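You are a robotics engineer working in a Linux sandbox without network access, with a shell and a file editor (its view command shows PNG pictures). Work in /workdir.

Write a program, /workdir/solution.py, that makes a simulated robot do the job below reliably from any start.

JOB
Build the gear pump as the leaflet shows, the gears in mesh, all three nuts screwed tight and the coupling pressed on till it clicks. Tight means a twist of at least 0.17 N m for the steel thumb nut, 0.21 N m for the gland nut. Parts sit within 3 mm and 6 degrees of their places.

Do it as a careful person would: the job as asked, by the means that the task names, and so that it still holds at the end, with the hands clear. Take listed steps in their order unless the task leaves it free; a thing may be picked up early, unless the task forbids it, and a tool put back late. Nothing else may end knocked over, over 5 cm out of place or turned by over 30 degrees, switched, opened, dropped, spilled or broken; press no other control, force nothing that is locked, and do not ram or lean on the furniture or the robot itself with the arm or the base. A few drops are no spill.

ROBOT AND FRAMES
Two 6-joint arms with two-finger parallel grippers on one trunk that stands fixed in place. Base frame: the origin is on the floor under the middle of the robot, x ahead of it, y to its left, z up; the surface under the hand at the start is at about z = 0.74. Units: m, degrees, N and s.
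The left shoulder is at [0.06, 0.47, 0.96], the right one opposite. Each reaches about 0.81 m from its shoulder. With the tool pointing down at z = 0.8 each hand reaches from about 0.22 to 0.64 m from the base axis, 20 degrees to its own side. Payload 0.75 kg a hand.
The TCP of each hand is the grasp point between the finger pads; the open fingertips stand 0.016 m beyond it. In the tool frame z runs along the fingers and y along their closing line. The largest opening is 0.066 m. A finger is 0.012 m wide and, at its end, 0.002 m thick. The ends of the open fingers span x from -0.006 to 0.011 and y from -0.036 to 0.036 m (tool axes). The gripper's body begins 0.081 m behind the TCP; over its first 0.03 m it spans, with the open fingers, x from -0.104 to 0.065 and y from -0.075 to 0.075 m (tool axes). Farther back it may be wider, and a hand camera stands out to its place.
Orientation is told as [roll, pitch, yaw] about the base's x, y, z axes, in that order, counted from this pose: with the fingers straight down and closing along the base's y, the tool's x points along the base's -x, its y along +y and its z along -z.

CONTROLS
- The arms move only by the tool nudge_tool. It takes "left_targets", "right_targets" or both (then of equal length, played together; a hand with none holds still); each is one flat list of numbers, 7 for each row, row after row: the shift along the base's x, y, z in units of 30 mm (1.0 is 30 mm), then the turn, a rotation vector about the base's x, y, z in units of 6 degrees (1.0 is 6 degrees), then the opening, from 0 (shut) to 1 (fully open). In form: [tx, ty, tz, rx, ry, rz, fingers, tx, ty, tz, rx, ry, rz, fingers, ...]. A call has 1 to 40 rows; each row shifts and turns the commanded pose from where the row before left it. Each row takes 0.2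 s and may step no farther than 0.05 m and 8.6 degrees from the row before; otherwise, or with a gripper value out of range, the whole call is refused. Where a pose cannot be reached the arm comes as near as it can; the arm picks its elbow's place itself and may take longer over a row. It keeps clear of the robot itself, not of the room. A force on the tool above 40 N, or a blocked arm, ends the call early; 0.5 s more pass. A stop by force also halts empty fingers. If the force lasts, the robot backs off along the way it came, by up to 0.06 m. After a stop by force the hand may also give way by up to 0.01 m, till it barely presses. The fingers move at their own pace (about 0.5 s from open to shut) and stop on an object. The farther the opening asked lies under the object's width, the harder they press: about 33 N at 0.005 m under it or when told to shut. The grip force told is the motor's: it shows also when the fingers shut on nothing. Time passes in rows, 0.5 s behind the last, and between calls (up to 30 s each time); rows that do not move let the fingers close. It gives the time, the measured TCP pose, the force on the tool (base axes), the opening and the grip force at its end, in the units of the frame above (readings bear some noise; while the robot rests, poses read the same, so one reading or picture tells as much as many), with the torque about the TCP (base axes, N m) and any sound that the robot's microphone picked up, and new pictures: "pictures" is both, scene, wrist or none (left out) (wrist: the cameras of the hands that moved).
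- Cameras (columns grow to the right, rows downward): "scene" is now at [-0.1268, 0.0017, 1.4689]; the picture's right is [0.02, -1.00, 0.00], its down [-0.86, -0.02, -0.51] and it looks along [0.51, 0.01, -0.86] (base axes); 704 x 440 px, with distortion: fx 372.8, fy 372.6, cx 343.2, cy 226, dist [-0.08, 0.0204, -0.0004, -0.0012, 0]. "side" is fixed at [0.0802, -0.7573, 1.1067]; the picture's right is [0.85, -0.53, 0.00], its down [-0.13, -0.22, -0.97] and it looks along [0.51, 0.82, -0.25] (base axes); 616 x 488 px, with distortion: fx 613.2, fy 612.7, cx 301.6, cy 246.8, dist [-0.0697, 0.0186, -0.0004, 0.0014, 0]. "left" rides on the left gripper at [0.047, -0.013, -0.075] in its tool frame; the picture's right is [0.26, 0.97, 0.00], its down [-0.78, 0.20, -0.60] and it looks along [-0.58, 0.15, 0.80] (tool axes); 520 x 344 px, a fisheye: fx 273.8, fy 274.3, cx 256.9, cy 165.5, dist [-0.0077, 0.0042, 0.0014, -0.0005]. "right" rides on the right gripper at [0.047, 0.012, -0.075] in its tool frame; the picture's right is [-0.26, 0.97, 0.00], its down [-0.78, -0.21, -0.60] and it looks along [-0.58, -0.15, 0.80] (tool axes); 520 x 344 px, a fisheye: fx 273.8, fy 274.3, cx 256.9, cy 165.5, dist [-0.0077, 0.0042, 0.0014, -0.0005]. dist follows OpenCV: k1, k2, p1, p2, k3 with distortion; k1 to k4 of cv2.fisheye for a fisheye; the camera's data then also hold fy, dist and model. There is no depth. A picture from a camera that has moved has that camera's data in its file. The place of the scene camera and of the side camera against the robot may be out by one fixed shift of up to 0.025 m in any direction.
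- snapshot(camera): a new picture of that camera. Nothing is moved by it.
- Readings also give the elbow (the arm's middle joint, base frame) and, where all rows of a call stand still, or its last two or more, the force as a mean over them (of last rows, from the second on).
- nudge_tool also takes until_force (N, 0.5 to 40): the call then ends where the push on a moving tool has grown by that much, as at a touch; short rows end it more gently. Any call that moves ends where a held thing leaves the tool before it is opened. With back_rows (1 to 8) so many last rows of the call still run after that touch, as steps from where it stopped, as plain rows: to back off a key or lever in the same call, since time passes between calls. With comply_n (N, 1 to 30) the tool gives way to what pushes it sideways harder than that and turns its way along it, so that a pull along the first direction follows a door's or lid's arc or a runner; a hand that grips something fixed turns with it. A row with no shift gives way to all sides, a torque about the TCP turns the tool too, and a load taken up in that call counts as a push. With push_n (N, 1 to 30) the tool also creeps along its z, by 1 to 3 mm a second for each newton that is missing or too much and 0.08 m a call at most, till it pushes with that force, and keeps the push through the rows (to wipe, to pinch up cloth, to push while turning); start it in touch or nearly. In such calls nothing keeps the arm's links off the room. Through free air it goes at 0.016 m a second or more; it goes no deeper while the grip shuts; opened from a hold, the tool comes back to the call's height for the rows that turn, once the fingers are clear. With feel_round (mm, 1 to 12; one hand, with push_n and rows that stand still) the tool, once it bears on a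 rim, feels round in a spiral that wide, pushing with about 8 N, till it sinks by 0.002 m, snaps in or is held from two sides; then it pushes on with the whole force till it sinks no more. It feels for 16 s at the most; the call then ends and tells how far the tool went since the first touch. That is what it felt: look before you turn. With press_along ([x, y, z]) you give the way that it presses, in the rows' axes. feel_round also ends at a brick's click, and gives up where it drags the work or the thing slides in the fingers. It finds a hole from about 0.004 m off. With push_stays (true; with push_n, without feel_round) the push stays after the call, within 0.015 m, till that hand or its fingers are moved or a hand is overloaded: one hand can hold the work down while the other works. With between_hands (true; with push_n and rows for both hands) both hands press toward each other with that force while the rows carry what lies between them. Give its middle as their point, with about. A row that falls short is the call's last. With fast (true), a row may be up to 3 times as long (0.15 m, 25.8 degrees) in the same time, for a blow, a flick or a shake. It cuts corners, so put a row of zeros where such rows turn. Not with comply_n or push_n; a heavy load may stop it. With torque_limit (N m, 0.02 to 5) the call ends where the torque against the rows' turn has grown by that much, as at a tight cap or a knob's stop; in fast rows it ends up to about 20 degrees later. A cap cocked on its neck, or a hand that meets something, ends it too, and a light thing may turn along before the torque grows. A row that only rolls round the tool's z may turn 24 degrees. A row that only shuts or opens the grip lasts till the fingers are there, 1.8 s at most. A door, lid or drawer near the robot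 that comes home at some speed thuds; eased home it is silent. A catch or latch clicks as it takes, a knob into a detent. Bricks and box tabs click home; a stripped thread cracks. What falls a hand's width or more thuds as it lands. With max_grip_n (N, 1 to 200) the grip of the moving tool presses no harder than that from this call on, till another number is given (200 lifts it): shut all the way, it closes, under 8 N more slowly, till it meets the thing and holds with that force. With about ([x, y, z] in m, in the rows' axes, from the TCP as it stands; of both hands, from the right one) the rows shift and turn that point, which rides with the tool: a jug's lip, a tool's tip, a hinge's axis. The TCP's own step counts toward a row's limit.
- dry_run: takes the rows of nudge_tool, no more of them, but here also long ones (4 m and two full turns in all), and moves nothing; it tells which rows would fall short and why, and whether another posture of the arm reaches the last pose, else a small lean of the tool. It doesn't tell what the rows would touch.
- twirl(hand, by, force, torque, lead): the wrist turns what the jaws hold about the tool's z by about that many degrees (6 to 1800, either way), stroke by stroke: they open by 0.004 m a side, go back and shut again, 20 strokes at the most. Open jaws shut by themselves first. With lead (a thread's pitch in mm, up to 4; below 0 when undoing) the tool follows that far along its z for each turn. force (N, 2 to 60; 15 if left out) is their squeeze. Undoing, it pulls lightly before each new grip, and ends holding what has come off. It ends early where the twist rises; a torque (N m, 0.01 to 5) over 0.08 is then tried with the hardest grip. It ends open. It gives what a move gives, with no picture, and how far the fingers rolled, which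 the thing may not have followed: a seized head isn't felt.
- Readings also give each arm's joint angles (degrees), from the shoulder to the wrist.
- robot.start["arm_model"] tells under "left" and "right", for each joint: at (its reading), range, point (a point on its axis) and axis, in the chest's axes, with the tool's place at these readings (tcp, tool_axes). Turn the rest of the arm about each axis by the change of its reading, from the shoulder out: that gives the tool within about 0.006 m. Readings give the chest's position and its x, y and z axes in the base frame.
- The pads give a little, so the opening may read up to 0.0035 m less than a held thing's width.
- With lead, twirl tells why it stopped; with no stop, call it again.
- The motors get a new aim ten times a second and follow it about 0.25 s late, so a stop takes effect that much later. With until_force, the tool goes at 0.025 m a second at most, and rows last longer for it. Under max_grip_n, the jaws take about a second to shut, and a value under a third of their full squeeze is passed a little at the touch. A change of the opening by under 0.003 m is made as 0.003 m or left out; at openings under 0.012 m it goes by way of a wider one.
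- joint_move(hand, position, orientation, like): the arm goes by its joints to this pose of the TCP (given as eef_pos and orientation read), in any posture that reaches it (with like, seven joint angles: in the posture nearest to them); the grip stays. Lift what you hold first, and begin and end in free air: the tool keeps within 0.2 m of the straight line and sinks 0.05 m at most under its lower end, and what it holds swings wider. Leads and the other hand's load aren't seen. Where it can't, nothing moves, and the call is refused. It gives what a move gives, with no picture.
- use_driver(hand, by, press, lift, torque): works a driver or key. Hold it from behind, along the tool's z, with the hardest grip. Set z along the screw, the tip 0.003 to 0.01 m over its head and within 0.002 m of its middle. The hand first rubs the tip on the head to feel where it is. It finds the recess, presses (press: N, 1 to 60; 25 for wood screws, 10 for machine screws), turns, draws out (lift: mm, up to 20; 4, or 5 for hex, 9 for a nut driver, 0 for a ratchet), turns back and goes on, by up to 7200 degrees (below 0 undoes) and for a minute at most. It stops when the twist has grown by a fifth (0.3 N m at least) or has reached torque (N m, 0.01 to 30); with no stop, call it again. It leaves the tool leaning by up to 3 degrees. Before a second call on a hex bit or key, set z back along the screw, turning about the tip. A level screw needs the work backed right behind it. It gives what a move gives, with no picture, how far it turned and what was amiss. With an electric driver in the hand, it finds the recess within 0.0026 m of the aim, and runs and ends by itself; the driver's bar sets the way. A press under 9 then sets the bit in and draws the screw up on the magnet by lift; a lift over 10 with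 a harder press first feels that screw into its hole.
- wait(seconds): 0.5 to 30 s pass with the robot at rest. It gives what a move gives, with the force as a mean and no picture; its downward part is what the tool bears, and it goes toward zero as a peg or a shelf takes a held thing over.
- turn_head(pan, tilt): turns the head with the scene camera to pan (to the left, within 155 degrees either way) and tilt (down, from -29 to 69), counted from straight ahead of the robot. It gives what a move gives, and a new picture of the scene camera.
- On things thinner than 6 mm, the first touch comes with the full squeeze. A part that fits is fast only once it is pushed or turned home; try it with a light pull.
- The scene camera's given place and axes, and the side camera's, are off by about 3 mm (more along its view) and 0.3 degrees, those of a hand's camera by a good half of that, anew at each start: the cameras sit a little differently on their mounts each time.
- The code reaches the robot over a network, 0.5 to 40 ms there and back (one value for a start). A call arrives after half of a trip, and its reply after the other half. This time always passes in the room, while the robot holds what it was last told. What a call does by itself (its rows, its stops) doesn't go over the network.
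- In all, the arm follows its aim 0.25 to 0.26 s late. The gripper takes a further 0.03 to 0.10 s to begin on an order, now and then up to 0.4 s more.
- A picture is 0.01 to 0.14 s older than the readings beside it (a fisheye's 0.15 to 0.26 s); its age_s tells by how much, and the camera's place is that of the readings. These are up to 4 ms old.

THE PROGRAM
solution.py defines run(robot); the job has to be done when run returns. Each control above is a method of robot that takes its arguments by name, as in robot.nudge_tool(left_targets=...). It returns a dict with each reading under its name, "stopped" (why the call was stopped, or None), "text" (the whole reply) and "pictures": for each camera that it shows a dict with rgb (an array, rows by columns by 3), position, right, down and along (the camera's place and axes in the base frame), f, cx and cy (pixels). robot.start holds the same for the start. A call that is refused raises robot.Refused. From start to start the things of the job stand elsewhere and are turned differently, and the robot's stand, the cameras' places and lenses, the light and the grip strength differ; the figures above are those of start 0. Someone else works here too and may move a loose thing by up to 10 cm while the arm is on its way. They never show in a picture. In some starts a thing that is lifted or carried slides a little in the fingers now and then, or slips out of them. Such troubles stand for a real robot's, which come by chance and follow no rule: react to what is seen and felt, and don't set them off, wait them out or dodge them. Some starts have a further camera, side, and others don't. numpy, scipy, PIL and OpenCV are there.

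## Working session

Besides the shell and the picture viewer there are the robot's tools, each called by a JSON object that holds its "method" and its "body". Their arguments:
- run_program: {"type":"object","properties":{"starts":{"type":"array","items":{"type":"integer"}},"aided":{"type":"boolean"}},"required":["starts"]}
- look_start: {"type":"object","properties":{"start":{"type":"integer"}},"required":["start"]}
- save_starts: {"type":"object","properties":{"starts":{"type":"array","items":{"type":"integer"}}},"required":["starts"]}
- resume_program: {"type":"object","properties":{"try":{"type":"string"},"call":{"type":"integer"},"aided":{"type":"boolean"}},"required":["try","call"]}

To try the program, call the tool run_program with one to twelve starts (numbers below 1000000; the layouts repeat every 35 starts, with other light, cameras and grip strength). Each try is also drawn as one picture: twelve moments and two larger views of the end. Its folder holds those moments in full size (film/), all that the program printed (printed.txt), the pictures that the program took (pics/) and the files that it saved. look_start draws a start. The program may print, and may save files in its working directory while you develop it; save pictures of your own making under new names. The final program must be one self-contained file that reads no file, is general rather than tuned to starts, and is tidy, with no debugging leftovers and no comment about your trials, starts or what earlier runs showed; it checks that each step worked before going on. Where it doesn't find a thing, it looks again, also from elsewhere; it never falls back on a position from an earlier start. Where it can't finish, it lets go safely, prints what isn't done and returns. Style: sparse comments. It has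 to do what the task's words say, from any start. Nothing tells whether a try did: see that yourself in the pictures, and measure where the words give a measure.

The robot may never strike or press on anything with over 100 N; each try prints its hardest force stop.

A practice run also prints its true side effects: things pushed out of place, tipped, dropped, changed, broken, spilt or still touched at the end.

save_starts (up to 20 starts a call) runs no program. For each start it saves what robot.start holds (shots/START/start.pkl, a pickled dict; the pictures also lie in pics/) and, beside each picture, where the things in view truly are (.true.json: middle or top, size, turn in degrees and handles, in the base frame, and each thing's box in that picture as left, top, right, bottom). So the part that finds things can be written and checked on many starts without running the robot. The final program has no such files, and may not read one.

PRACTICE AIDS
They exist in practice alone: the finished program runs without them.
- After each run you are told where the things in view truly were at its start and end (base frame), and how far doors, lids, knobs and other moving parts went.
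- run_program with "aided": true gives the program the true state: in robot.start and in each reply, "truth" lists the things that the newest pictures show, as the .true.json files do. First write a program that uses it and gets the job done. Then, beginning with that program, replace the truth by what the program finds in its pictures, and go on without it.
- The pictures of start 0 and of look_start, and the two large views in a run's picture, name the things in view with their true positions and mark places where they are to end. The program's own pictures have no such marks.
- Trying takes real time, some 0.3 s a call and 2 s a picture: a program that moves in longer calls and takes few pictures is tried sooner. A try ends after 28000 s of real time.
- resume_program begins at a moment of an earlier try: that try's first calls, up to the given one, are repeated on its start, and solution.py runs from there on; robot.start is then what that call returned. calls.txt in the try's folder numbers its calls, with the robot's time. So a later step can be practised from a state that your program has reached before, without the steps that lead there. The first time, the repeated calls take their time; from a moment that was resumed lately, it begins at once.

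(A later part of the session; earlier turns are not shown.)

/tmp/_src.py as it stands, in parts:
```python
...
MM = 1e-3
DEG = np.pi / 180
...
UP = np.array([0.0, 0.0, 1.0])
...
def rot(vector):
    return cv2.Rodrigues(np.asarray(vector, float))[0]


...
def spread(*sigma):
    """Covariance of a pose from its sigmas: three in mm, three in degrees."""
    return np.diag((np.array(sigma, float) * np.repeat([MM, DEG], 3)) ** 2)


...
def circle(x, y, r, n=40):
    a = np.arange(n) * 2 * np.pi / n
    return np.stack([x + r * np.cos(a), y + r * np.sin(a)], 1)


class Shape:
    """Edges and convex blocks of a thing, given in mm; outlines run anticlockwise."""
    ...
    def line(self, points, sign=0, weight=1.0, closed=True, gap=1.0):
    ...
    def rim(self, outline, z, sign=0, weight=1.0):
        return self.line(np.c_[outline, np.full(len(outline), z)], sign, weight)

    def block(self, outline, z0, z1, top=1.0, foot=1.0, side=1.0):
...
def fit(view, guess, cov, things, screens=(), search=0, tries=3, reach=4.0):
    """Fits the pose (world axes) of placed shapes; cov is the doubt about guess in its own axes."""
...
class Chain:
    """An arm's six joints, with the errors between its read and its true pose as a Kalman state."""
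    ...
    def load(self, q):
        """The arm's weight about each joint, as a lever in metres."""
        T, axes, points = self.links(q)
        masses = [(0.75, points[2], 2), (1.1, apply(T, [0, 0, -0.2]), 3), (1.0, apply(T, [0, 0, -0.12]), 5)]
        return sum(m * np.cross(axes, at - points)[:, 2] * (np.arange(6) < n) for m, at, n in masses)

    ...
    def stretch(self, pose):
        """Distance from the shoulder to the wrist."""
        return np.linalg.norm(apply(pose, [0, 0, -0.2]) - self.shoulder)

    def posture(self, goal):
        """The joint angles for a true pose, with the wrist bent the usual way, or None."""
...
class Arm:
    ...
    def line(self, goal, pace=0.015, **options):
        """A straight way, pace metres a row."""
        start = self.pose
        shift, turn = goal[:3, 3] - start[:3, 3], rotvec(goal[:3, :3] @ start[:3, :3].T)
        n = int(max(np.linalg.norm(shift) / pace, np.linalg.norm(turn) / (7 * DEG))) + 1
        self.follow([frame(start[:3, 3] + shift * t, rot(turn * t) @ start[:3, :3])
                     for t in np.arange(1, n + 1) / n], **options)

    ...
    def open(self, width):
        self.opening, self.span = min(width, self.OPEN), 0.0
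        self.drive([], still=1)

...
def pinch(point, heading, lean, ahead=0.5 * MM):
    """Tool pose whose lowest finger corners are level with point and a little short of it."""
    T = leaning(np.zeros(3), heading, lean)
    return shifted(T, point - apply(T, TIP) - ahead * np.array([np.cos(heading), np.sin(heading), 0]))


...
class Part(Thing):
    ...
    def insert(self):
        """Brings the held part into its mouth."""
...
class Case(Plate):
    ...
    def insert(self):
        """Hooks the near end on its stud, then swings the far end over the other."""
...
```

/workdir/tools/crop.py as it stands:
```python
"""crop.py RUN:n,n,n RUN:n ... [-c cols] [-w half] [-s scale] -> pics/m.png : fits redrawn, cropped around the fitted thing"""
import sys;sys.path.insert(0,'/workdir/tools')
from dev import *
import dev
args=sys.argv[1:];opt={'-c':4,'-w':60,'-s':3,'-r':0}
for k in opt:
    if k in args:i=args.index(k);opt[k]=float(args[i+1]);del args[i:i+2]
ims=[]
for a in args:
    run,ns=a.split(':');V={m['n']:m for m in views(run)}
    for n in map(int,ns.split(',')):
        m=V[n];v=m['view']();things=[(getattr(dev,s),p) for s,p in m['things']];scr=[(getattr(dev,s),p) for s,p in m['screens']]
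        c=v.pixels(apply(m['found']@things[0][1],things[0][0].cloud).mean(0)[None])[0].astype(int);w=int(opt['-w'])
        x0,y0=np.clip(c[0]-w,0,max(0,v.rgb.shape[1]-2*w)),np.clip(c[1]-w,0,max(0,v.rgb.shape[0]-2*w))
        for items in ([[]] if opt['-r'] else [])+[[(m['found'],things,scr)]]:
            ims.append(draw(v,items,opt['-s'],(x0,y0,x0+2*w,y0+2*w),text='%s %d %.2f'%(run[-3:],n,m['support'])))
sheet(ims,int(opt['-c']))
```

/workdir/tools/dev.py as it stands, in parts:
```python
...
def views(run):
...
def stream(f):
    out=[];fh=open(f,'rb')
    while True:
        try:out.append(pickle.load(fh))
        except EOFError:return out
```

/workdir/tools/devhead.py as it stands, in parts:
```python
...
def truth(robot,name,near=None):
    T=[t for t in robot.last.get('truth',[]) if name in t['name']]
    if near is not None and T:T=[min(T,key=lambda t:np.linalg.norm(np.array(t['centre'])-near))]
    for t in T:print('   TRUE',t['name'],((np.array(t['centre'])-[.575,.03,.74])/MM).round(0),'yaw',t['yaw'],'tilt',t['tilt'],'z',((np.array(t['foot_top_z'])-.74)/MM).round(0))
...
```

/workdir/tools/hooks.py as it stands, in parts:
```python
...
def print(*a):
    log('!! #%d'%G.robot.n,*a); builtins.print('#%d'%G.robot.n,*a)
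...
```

```bash
cd /workdir
cat > /tmp/r.py <<'E'
import sys;sys.path.insert(0,'/workdir/tools')
from dev import *
st=pickle.load(open('/workdir/shots/1/start.pkl','rb'))
L,R=Chain(st,'left'),Chain(st,'right')
print(L.limits/DEG)
J=np.array([.575,.03,.74])
for lean in(42,45,48,52):
  for y in(0,10,18):
    o=[]
    for z in(45,85,125):
        T=pinch(J+np.array([0,y,z])*MM,-90*DEG,lean*DEG);q=L.posture(T);o.append(None if q is None else (q/DEG).round())
    print('case',lean,y,round(L.stretch(T),3),*o)
for lean in(35,40,45):
  for h in(-20,-40,-60,-80):
    o=[]
    for z in(70,125,160):
        T=pinch(J+np.array([0,12.5,z])*MM,h*DEG,lean*DEG);q=L.posture(T);o.append(None if q is None else (q/DEG).round())
    print('cover',lean,h,round(L.stretch(T),3),*o)
for lean in(38,42,46,50):
  for h in(-20,-35,-55):
    T=pinch(J+np.array([14,-36,46])*MM,h*DEG,lean*DEG);q=L.posture(T);print('pin',lean,h,round(L.stretch(T),3),None if q is None else (q/DEG).round())
E
python3 /tmp/r.py
```

```text
[[-175.  175.]
 [-104.   70.]
 [   2.  178.]
 [-175.  175.]
 [-105.  126.]
 [-175.  175.]]
case 42 0 0.601 [ 30.  70.  31.  41.  62. -74.] [ 30.  66.  30.  39.  65. -71.] [ 30.  65.  26.  38.  70. -67.]
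case 42 10 0.596 [ 30.  67.  36.  42.  61. -77.] [ 30.  64.  35.  40.  64. -73.] [ 30.  62.  32.  39.  68. -70.]
case 42 18 0.592 [ 29.  66.  39.  43.  60. -78.] [ 29.  62.  39.  41.  63. -75.] [ 29.  60.  36.  40.  67. -71.]
case 45 0 0.596 [ 30.  69.  35.  45.  60. -78.] [ 30.  65.  35.  44.  62. -75.] [ 30.  62.  32.  42.  66. -71.]
case 45 10 0.591 [ 29.  66.  39.  46.  59. -81.] [ 29.  63.  39.  45.  62. -78.] [ 29.  60.  37.  43.  65. -74.]
case 45 18 0.587 [ 28.  65.  42.  47.  58. -83.] [ 28.  61.  42.  45.  61. -79.] [ 28.  58.  40.  44.  65. -75.]
case 48 0 0.591 [ 29.  68.  38.  50.  58. -83.] [ 29.  64.  39.  48.  60. -79.] [ 29.  61.  36.  46.  64. -75.]
case 48 10 0.586 [ 28.  66.  42.  51.  57. -85.] [ 28.  62.  42.  49.  60. -82.] [ 28.  59.  40.  47.  63. -78.]
case 48 18 0.583 [ 27.  65.  44.  52.  57. -87.] [ 27.  61.  45.  50.  60. -83.] [ 27.  58.  43.  48.  63. -79.]
case 52 0 0.585 [ 28.  67.  42.  56.  57. -89.] [ 28.  63.  42.  54.  59. -85.] [ 28.  60.  41.  52.  61. -81.]
case 52 10 0.581 [ 27.  66.  45.  57.  56. -91.] [ 27.  61.  45.  55.  58. -87.] [ 27.  58.  44.  53.  61. -83.]
case 52 18 0.577 [ 27.  65.  47.  58.  56. -92.] [ 27.  60.  48.  56.  58. -89.] [ 27.  57.  47.  54.  61. -84.]
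cover 35 -20 0.574 [ 44.  54.  55. -21.  40.  36.] [ 44.  50.  52. -18.  47.  33.] [ 44.  48.  49. -17.  52.  30.]
cover 35 -40 0.565 [40. 52. 59.  0. 34. -1.] [40. 47. 57.  0. 41. -1.] [40. 46. 53.  0. 46. -1.]
cover 35 -60 0.574 [ 36.  54.  55.  21.  41. -37.] [ 36.  50.  52.  19.  47. -34.] [ 36.  48.  49.  17.  52. -31.]
cover 35 -80 0.597 [ 32.  61.  41.  30.  57. -60.] [ 32.  58.  36.  28.  64. -56.] [ 32.  58.  30.  27.  69. -52.]
cover 40 -20 0.557 [ 44.  51.  62. -29.  33.  45.] [ 44.  47.  60. -25.  39.  39.] [ 44.  45.  57. -23.  43.  36.]
cover 40 -40 0.548 [40. 49. 66.  1. 24. -1.] [40. 44. 64.  0. 31. -1.] [40. 42. 62.  0. 36. -1.]
cover 40 -60 0.558 [ 35.  51.  62.  30.  33. -46.] [ 35.  47.  60.  26.  39. -40.] [ 35.  45.  57.  23.  44. -37.]
cover 40 -80 0.585 [ 31.  59.  48.  38.  52. -67.] [ 31.  54.  45.  35.  57. -62.] [ 31.  53.  41.  33.  61. -59.]
cover 45 -20 0.542 [ 45.  50.  68. -42.  26.  57.] [ 45.  45.  66. -35.  32.  49.] [ 45.  42.  64. -31.  36.  44.]
cover 45 -40 0.532 [40. 48. 72.  1. 15. -1.] [40. 42. 71.  1. 22. -1.] [40. 40. 69.  1. 27. -1.]
cover 45 -60 0.543 [ 34.  50.  68.  43.  27. -58.] [ 34.  45.  66.  35.  32. -50.] [ 34.  42.  64.  31.  36. -45.]
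cover 45 -80 0.574 [ 30.  57.  53.  47.  48. -76.] [ 30.  52.  51.  43.  52. -70.] [ 30.  50.  49.  41.  56. -66.]
pin 38 -20 0.596 [ 47.  69.  32. -22.  47.  37.]
pin 38 -35 0.586 [43. 64. 40. -8. 38. 13.]
pin 38 -55 0.589 [ 39.  65.  38.  15.  41. -24.]
pin 42 -20 0.586 [ 47.  65.  41. -29.  39.  44.]
pin 42 -35 0.574 [ 44.  61.  48. -12.  29.  17.]
pin 42 -55 0.578 [ 39.  62.  46.  20.  32. -30.]
pin 46 -20 0.576 [ 48.  63.  47. -37.  33.  53.]
pin 46 -35 0.564 [ 44.  59.  54. -17.  22.  22.]
pin 46 -55 0.567 [ 39.  60.  52.  28.  25. -38.]
pin 50 -20 0.567 [ 48.  61.  52. -49.  29.  64.]
pin 50 -35 0.554 [ 44.  58.  59. -28.  15.  33.]
pin 50 -55 0.557 [ 38.  59.  57.  41.  20. -50.]
```

```bash
cd /workdir && cat > /tmp/g.py <<'E'
import sys;sys.path.insert(0,'/workdir/tools')
from dev import *
import dev
def gear(length,z0,z1,ro=14.9):
    s = Shape().block(circle(0, 0, 9.4, 10), z0, z1, 0, 0, 0)
    for k in range(10):
        tooth = np.array([[9.4, -1.8], [12, -1.7], [ro, -0.3], [ro, 0.3], [12, 1.7], [9.4, 1.8]])
        tooth = tooth @ rot(UP * k * np.pi / 5)[:2, :2].T
        s.block(tooth, z0, z1, 0, 0, 0.7)
        for z in (z0, z1): s.line(np.c_[tooth, np.full(6, z)], 0, 0.7, False)
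    s.block(circle(0, 0, 4, 24), 1, z0, 0, 0.5, 0.5)
    return s.block(circle(0, 0, 4, 24), z1, length - 1, 0, 0, 0.5).rim(circle(0, 0, 2.85), length, 0, 0.5)
V=[m for m in views('043_start2') if m['n'] in(80,81,82,84,86,90,91,92,94,96)]
vs=[m['view']() for m in V]
for z0,z1 in((11,26),(11,26.5),(11,27),(11.5,27),(11.5,27.4),(12,27),(12,27.8),(12,27.4),(11,25.5)):
    o=[]
    for m,v in zip(V,vs):
        L=82 if m['things'][0][0]=='DRIVE' else 43.5
        f=fit(v,m['found'],spread(.5,.5,1,.5,.5,1),[(gear(L,z0,z1),m['things'][0][1])],[(getattr(dev,s),p) for s,p in m['screens']],reach=2.5);o.append(f.support)
    print(z0,z1,np.array(o),round(np.mean(o),3))
for t in [t for n,T in stream('/workdir/runs/043_start2/truth.pkl') if n in(45,311) for t in T if 'gear' in t['name']]:print(t['name'],t['centre'],t['foot_top_z'],t['size'],t['tilt'])
E
python3 /tmp/g.py; python3 tools/crop.py 043_start2:81,86,88,98 -r 1 -w 75 -s 2.3
```

```text
11 26 [0.71 0.76 0.73 0.72 0.76 0.71 0.74 0.73 0.76 0.64] 0.727
11 26.5 [0.71 0.8  0.72 0.7  0.71 0.71 0.76 0.73 0.75 0.71] 0.729
11 27 [0.7  0.72 0.68 0.65 0.66 0.66 0.67 0.65 0.59 0.68] 0.665
11.5 27 [0.72 0.79 0.76 0.71 0.72 0.72 0.77 0.73 0.75 0.7 ] 0.738
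11.5 27.4 [0.68 0.74 0.67 0.62 0.64 0.7  0.68 0.7  0.56 0.49] 0.649
12 27 [0.71 0.78 0.77 0.75 0.72 0.73 0.74 0.74 0.53 0.63] 0.709
12 27.8 [0.7  0.76 0.62 0.5  0.52 0.48 0.54 0.57 0.55 0.55] 0.58
12 27.4 [0.71 0.77 0.74 0.72 0.73 0.75 0.58 0.55 0.57 0.52] 0.662
11 25.5 [0.66 0.68 0.67 0.64 0.68 0.62 0.63 0.62 0.67 0.62] 0.648
gear case [0.575, 0.03, 0.79] [0.782, 0.798] [0.134, 0.056, 0.016] 0
drive gear [0.576, 0.042, 0.811] [0.77, 0.852] [0.03, 0.028, 0.082] 0
idler gear [0.576, 0.018, 0.792] [0.77, 0.813] [0.03, 0.028, 0.044] 0
```

View /workdir/pics/m.png

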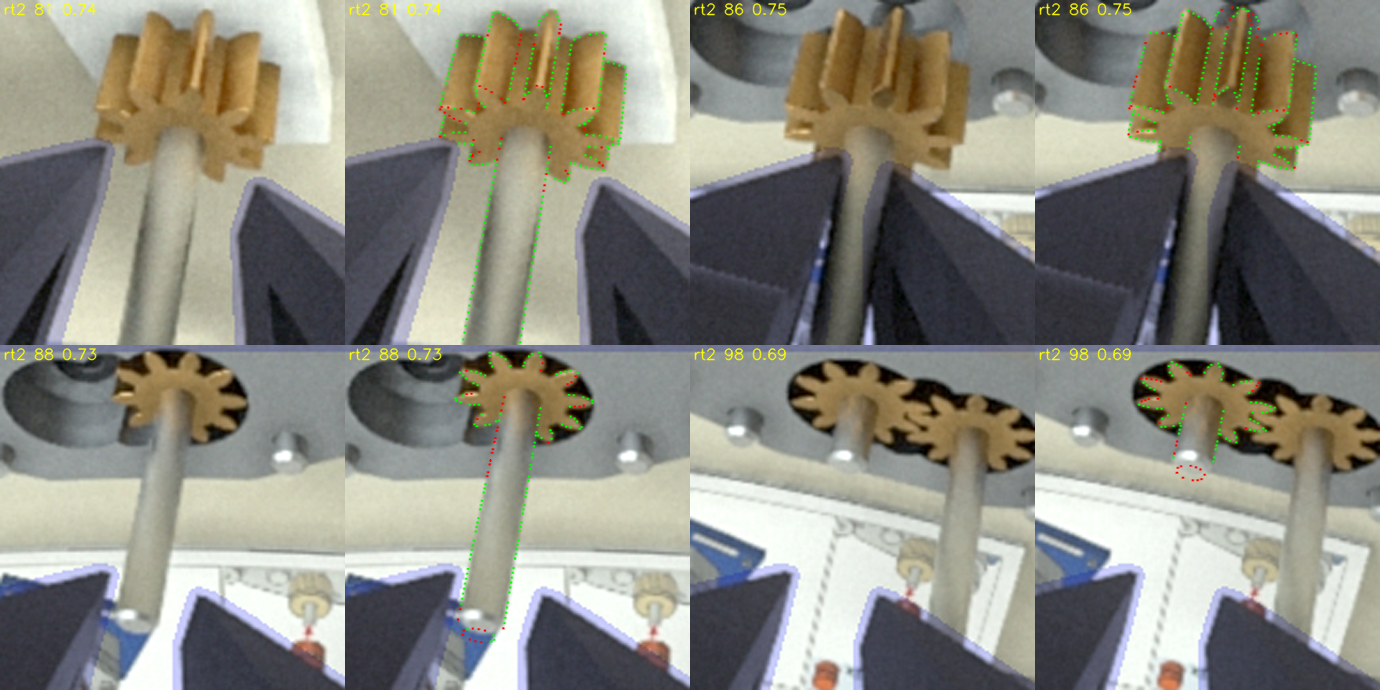

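```bash
cd /workdir && wc -l src/* && cat mk.sh && cat src/a_geom.py src/d_chain.py src/e_arm.py
```

```text
  100 src/a_geom.py
  251 src/b_vision.py
  104 src/c_models.py
   77 src/c_survey.py
  110 src/d_chain.py
  193 src/e_arm.py
   65 src/f_plan.py
  185 src/g_bench.py
  330 src/h_handling.py
  321 src/i_parts.py
   83 src/j_job.py
 1819 total
#!/bin/sh
# dev build; "./mk.sh final" leaves the hooks out
if [ "$1" = final ]; then cat src/[a-y]_*.py > solution.py; else cat src/[a-y]_*.py tools/hooks.py "$@" > solution.py; fi
python3 -m py_compile solution.py
"""Builds the gear pump with two soft arms, steering each hand by its own camera."""
import functools
import re

import cv2
import numpy as np
from scipy import ndimage
from scipy.spatial import ConvexHull, cKDTree
from scipy.spatial.transform import Rotation

MM = 1e-3
DEG = np.pi / 180
DOWN = np.diag([-1.0, 1.0, -1.0])
UP = np.array([0.0, 0.0, 1.0])
TABLE = 0.74


# ---------------------------------------------------------------- geometry

def rot(vector):
    return cv2.Rodrigues(np.asarray(vector, float))[0]


def rotvec(matrix):
    return Rotation.from_matrix(matrix).as_rotvec()


def frame(p=(0, 0, 0), R=np.eye(3)):
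    T = np.eye(4)
    T[:3, :3], T[:3, 3] = R, p
    return T


def inv(T):
    return frame(-T[:3, :3].T @ T[:3, 3], T[:3, :3].T)


def apply(T, points):
    return np.asarray(points) @ T[:3, :3].T + T[:3, 3]


def step(v):
    return frame(v[:3], rot(v[3:]))


def unstep(T):
    return np.r_[T[:3, 3], rotvec(T[:3, :3])]


def adjoint(T):
    """Carries a small step in frame T over to T's parent frame."""
    R = T[:3, :3]
    return np.block([[R, np.cross(T[:3, 3], R.T).T], [np.zeros((3, 3)), R]])


def upright(p, yaw=0.0):
    return frame(p, rot(UP * yaw))


def shifted(T, d):
    return frame(T[:3, 3] + d, T[:3, :3])


def yaw_of(T):
    return np.arctan2(T[1, 0] - T[0, 1], T[0, 0] + T[1, 1])


def tilt_of(T):
    return np.arccos(np.clip(T[2, 2], -1, 1))


def wrap(angle, period=2 * np.pi):
    return (angle + period / 2) % period - period / 2


def unit(v):
    return v / (np.linalg.norm(v, axis=-1, keepdims=True) + 1e-12)


def spread(*sigma):
    """Covariance of a pose from its sigmas: three in mm, three in degrees."""
    return np.diag((np.array(sigma, float) * np.repeat([MM, DEG], 3)) ** 2)


def turned(T, point, vector):
    return frame(point, rot(vector)) @ frame(-point) @ T


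def heading_of(tool):
    return np.arctan2(-tool[0, 1], tool[1, 1])


def bearing(d):
    return np.arctan2(d[1], d[0])


def leaning(p, heading, lean):
    """Tool pose with level jaws, its fingers leaning from straight down toward heading."""
    return frame(p, rot(UP * heading) @ rot([0, -lean, 0]) @ DOWN)



# ---------------------------------------------------------------- kinematics

class Chain:
    """An arm's six joints, with the errors between its read and its true pose as a Kalman state."""

    JOINTS = [0, 1, 3, 4, 5, 6]
    ERRORS = np.r_[np.array([1.0, 1.2, 1.2, 3, 3, 3.5]) * DEG, 0.4 * DEG, 0.4 * DEG,
                   [12 * MM] * 3, 0.4 * DEG, 0.4 * DEG, 1.0 * DEG, [0.7 * MM] * 3, [0.15 * DEG] * 3]

    def __init__(self, start, side):
        model = start["arm_model"][side]
        chest = frame(start["chest position"], np.array(start["chest axes"]).T)
        self.zero = np.array(model["at"])[self.JOINTS] * DEG
        self.limits = np.array(model["range"])[self.JOINTS] * DEG
        self.points = apply(chest, np.array(model["point"])[self.JOINTS])
        self.axes = unit(np.array(model["axis"])[self.JOINTS] @ chest[:3, :3].T)
        u, _, v = np.linalg.svd(np.array(model["tool_axes"]).T)
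        self.tool = chest @ frame(model["tcp"], u @ v)
        self.shoulder = self.points[1]
        self.error = np.zeros(len(self.ERRORS))
        self.cov = np.diag(self.ERRORS ** 2)

    def links(self, q):
        """The tool's pose as the motors read it, and each joint's axis and place."""
        R, p, axes, points = np.eye(3), np.zeros(3), np.zeros((6, 3)), np.zeros((6, 3))
        for j, angle in enumerate(q - self.zero):
            axes[j], points[j] = R @ self.axes[j], R @ self.points[j] + p
            R = R @ rot(self.axes[j] * angle)
            p = points[j] - R @ self.points[j]
        return frame(p, R) @ self.tool, axes, points

    def read(self, q):
        return self.links(q)[0]

    def forward(self, q):
        """The read pose and its Jacobian."""
        T, axes, points = self.links(q)
        return T, np.vstack([np.cross(axes, T[:3, 3] - points).T, axes.T])

    def load(self, q):
        """The arm's weight about each joint, as a lever in metres."""
        T, axes, points = self.links(q)
        masses = [(0.75, points[2], 2), (1.1, apply(T, [0, 0, -0.2]), 3), (1.0, apply(T, [0, 0, -0.12]), 5)]
        return sum(m * np.cross(axes, at - points)[:, 2] * (np.arange(6) < n) for m, at, n in masses)

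    def lever(self, q, point):
        T, axes, points = self.links(q)
        return np.cross(axes, apply(T, point) - points)[:, 2]

    def true(self, q, error=None):
        e = self.error if error is None else error
        lever = self.forward(q)[1][2, 1:3] / 0.5
        T = self.read(q + e[:6] + np.r_[0, e[6:8] * lever, 0, 0, 0])
        return frame(self.shoulder) @ step(e[8:14]) @ frame(-self.shoulder) @ T @ step(e[14:])

    def solve(self, goal, q, pose=None, damping=1e-7):
        """Joint angles near q that give the goal, or None."""
        q = np.array(q, float)
        for _ in range(40):
            T, J = self.forward(q)
            T = pose(q) if pose else T
            miss = np.r_[goal[:3, 3] - T[:3, 3], rotvec(goal[:3, :3] @ T[:3, :3].T)]
            if np.abs(miss).max() < (2e-5 if pose else 1e-7):
                return q
            d = np.linalg.solve(J.T @ J + damping * np.eye(6), J.T @ miss)
            q += d * min(1, 0.4 / np.abs(d).max())
        return q if np.abs(miss).max() < 1e-3 else None

    def angles(self, reply, side):
        """Joint angles that agree best with both rounded readings, of the joints and of the tool."""
        q = np.array(reply[side + "_joint angles"])[self.JOINTS] * DEG
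        R = Rotation.from_euler("xyz", reply[side + "_orientation"], degrees=True).as_matrix() @ DOWN
        T, J = self.forward(q)
        weight = np.repeat([0.04 * DEG / (0.05 * MM), 1], 3)
        miss = np.r_[reply[side + "_eef_pos"] - T[:3, 3], rotvec(R @ T[:3, :3].T)] * weight
        return q + np.linalg.lstsq(np.vstack([J * weight[:, None], np.eye(6)]), np.r_[miss, np.zeros(6)], rcond=None)[0]

    def stretch(self, pose):
        """Distance from the shoulder to the wrist."""
        return np.linalg.norm(apply(pose, [0, 0, -0.2]) - self.shoulder)

    def posture(self, goal):
        """The joint angles for a true pose, with the wrist bent the usual way, or None."""
        toward = apply(goal, [0, 0, -0.2]) - self.shoulder
        seed = np.r_[np.arctan2(toward[1], toward[0]) * self.axes[0, 2], 0.6, 1.3, 0.1, 0.6, 0.0]
        q = self.solve(goal, seed, self.true)
        if q is not None and wrap(q[4]) < 0:
            q = self.solve(goal, np.r_[q[:3], q[3] + np.pi, -q[4], q[5] + np.pi], self.true)
        return None if q is None else wrap(q)

    def doubt(self, q, place):
        """How a place seen from the hand moves with each error, and its covariance."""
        back, seen = inv(place), inv(self.true(q)) @ place
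        H = np.transpose([unstep(back @ self.true(q, self.error + d) @ seen) for d in np.eye(len(self.error)) * 1e-5]) / 1e-5
        return H, H @ self.cov @ H.T

    def learn(self, q, place, found):
        """Corrects the errors by a fit of something whose place is known."""
        self.cov[14:, 14:] += spread(0.1, 0.1, 0.1, 0.03, 0.03, 0.03)
        seen, before = inv(self.true(q)) @ found.pose, self.error
        for _ in range(2):
            H, cov = self.doubt(q, place)
            miss = unstep(inv(place) @ self.true(q) @ seen) - H @ (self.error - before)
            cov += spread(0.15, 0.15, 0.15, 0.1, 0.1, 0.05)
            gain = self.cov @ H.T @ np.linalg.solve(np.eye(6) + found.info @ cov, found.info)
            self.error = before - gain @ miss
        self.cov = self.cov - gain @ H @ self.cov
        self.cov = (self.cov + self.cov.T) / 2


# ---------------------------------------------------------------- the arms

HEAVY = 2.0


class Trouble(Exception):
    """A step didn't work."""


class Slipped(Trouble):
    """The fingers have lost what they held."""


class Arm:
    """Moves one soft arm to true poses: each joint is led by as much as weight and friction hold it back."""

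    OPEN = 0.066
    DROOP = np.array([0, 1.0, 0.73, 7.4, 3.7, 0]) * DEG
    PLAY = np.array([0.11, 0.21, 0.3, 0.1, 0.15, 0.1]) * DEG
    PLAY_BY_LOAD = np.array([0, 0.51, 0, 0, 0, 0]) * DEG
    GIVE = np.array([0, 0.28, 0.17, 0.3, 0.4, 5.0]) * DEG

    def __init__(self, robot, side):
        self.robot, self.side = robot, side
        self.chain = Chain(robot.start, side)
        self.trim = np.zeros(12)
        self.trim_cov = np.diag(np.array([0.02, 0.08, 0.08, 0.06, 0.06, 0.03, 0.03, 0.1, 0.08, 0.05, 0.05, 0.05]) * DEG) ** 2
        self.opening, self.span, self.parked, self.clicked = self.OPEN, 0.0, False, False
        self.weight, self.push, self.centre, self.bare = 0.0, 0.0, np.zeros(3), None
        self.note(robot.start)
        self.aim, self.lost = self.q + self.band(self.q)[0], True
        picture = robot.start["pictures"][side]
        self.lens = inv(self.chain.read(self.q)) @ View(picture).pose
        self.lens_doubt = spread(1.2, 1.2, 2, 0.12, 0.12, 0.12)
        self.find_lens(picture)

    def note(self, reply):
        self.reply = reply
        self.q = self.chain.angles(reply, self.side)
        self.pose = self.chain.true(self.q)
        self.width = reply[self.side + "_grip_width"]
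        self.force = np.array(reply.get(self.side + "_mean force", reply[self.side + "_wrist_force"]))
        self.twist = reply[self.side + "_moment"][2]
        self.clicked |= bool(re.search(r"heard:.*(snap|click)", reply.get("text", "")))

    def find_lens(self, picture):
        """Finds how the camera sits on the hand from the edges of the fingers."""
        view, A = View(picture), adjoint(self.lens)
        view.pose = self.lens
        found = fit(view, HERE, A @ self.lens_doubt @ A.T, [(finger_shape(self.width), HERE)], search=12, reach=5)
        if found.support > 0.7:
            self.lens = inv(found.pose) @ self.lens
            self.lens_doubt = np.linalg.inv(np.linalg.inv(self.lens_doubt) + A.T @ found.info @ A)

    def look(self):
        self.drive([], still=1, pictures="wrist")
        view = View(self.reply["pictures"][self.side])
        view.pose = self.pose @ self.lens
        for hull in finger_hulls(self.width):
            view.cover(apply(inv(self.lens), hull))
        return view

    def band(self, q):
        """Middle and half width of the range of leads within which each joint stays put."""
        load = self.chain.load(q)
        cargo = self.GIVE * (self.weight - self.push) * self.chain.lever(q, self.centre)
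        return (self.DROOP * load + cargo + self.trim[:6],
                self.PLAY + self.PLAY_BY_LOAD * np.abs(load + cargo / DEG * 0.6) + self.trim[6:])

    def carry(self, weight, centre=np.zeros(3)):
        """Tells of a load in the hand; what is learnt under a heavy one is forgotten with it."""
        if self.weight > HEAVY:
            self.trim, self.trim_cov, self.chain.error, self.chain.cov = self.bare
        if weight > HEAVY:
            self.bare = [a.copy() for a in (self.trim, self.trim_cov, self.chain.error, self.chain.cov)]
            self.chain.cov[14:, 14:] += spread(0.4, 0.4, 0.4, 0.1, 0.1, 0.1)
        self.weight, self.push, self.centre = weight, 0.0, centre
        self.pose = self.chain.true(self.q)

    def learn_band(self, ways):
        k = np.nonzero(ways)[0]
        middle, half = self.band(self.q)
        back = np.linalg.pinv(self.chain.forward(self.q)[1])[k]
        noise = back @ spread(0.6, 0.6, 0.6, 0.23, 0.23, 0.23) @ back.T + np.eye(len(k)) * (0.06 * DEG) ** 2
        H = np.c_[np.eye(6), np.diag(ways)][k]
        self.trim_cov[:6, :6] += np.eye(6) * (0.015 * DEG) ** 2
        self.trim_cov += np.diag(np.array([0, 2, 1, 1, 1, 2, 0, 0, 0, 0, 0, 0]) * 0.01 * DEG * self.weight) ** 2
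        miss, cov = (self.aim - self.q - middle - half * ways)[k], H @ self.trim_cov @ H.T + noise
        if len(k) and miss @ np.linalg.solve(cov, miss) < 25:
            gain = self.trim_cov @ H.T @ np.linalg.inv(cov)
            self.trim += gain @ miss
            self.trim_cov -= gain @ H @ self.trim_cov
        elif len(k):
            self.trim_cov[k, k] += (0.3 * miss) ** 2

    def drive(self, aims, still=0, **options):
        """Sends commanded joint angles as rows."""
        rows, last = [], self.chain.read(self.aim)
        for aim in aims:
            T = self.chain.read(aim)
            row = np.r_[(T[:3, 3] - last[:3, 3]) / 0.03, rotvec(T[:3, :3] @ last[:3, :3].T) / (6 * DEG)]
            n = int(max(np.linalg.norm(row[:3]) / 1.6, np.linalg.norm(row[3:]) / 1.4)) + 1
            rows += [row / n] * n
            last, self.aim = T, aim
        rows += [np.zeros(6)] * still
        for k in range(0, len(rows), 40):
            flat = [round(float(v), 5) for row in rows[k:k + 40] for v in (*row, self.opening / self.OPEN)]
            self.note(self.robot.nudge_tool(**{self.side + "_targets": flat}, **options))
            stopped = self.reply["stopped"] or ("is now the" in self.reply["text"] and "out of reach")
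            if stopped:
                self.jump(self.q)
            if self.width < self.span - 4 * MM:
                raise Slipped(f"the {self.side} hand holds nothing")
            if stopped:
                raise Trouble(stopped)

    def track(self, path, free=True, **options):
        """Follows a path of joint angles, taking up each joint's friction ahead of its motion."""
        at, aims, least = self.q, [], 0.06 * DEG
        ways = np.zeros(6)
        for k, q in enumerate(path):
            ahead = path[min(k + 2, len(path) - 1)] - at
            ways = np.where(np.abs(ahead) > least, np.sign(ahead), ways)
            middle, half = self.band(q)
            if k == 0 and np.abs(self.q + middle + half * ways - self.aim).max() > 0.5 * DEG:
                aims.append(self.q + middle + 0.8 * half * ways)
            aims.append(q + middle + half * ways)
            at = q
        before = self.q
        self.drive(aims, **options)
        if free:
            self.learn_band(ways * (ways * (self.q - before) > 0.1 * DEG))

    def follow(self, poses, **options):
        path = [self.q]
        for pose in poses:
            path.append(self.chain.solve(pose, path[-1], self.chain.true))
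            if path[-1] is None:
                raise Trouble(f"the {self.side} arm can't reach a pose")
        self.track(path[1:], **options)

    def line(self, goal, pace=0.015, **options):
        """A straight way, pace metres a row."""
        start = self.pose
        shift, turn = goal[:3, 3] - start[:3, 3], rotvec(goal[:3, :3] @ start[:3, :3].T)
        n = int(max(np.linalg.norm(shift) / pace, np.linalg.norm(turn) / (7 * DEG))) + 1
        self.follow([frame(start[:3, 3] + shift * t, rot(turn * t) @ start[:3, :3])
                     for t in np.arange(1, n + 1) / n], **options)

    def rise(self, height, pace=0.005, back=0.0):
        self.line(shifted(self.pose, UP * height - self.pose[:3, 2] * back), pace)

    def descend(self, goal, gain=0.6, pace=0.004):
        """Goes on down to goal's height, mending part of the sideways miss."""
        self.slide((goal[:3, 3] - self.pose[:3, 3]) * [gain, gain, 1], pace)

    def slide(self, shift, pace=0.002, **options):
        """Shifts the commanded pose as it is."""
        n, start = int(np.linalg.norm(shift) / pace) + 1, self.chain.read(self.aim)
        aims = [self.aim]
        for k in range(n):
            aims.append(self.chain.solve(shifted(start, np.multiply(shift, (k + 1) / n)), aims[-1]))
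            if aims[-1] is None:
                raise Trouble(f"the {self.side} arm can't reach a pose")
        self.drive(aims[1:], **options)

    def jump(self, q):
        """Goes by the joints; this also makes the commanded pose known again."""
        middle, half = self.band(q)
        self.aim = q + middle + half * np.sign(q - self.q) * (np.abs(q - self.q) > 0.1 * DEG)
        T = self.chain.read(self.aim)
        try:
            self.note(self.robot.joint_move(
                hand=self.side, position=T[:3, 3].tolist(), like=np.insert(self.aim / DEG, 2, 0).tolist(),
                orientation=Rotation.from_matrix(T[:3, :3] @ DOWN).as_euler("xyz", degrees=True).tolist()))
            self.lost = bool(self.reply["stopped"])
        except self.robot.Refused:
            self.lost = True
        if self.lost:
            self.aim = self.q.copy()

    def open(self, width):
        self.opening, self.span = min(width, self.OPEN), 0.0
        self.drive([], still=1)

    def shut(self, span):
        """Shuts on something that wide, and from then on checks that it is still there."""
        self.opening, self.span = 0.0, span
        self.drive([], still=1)
        if self.width > span + 4 * MM:
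            raise Slipped(f"the {self.side} hand has caught something else")
```

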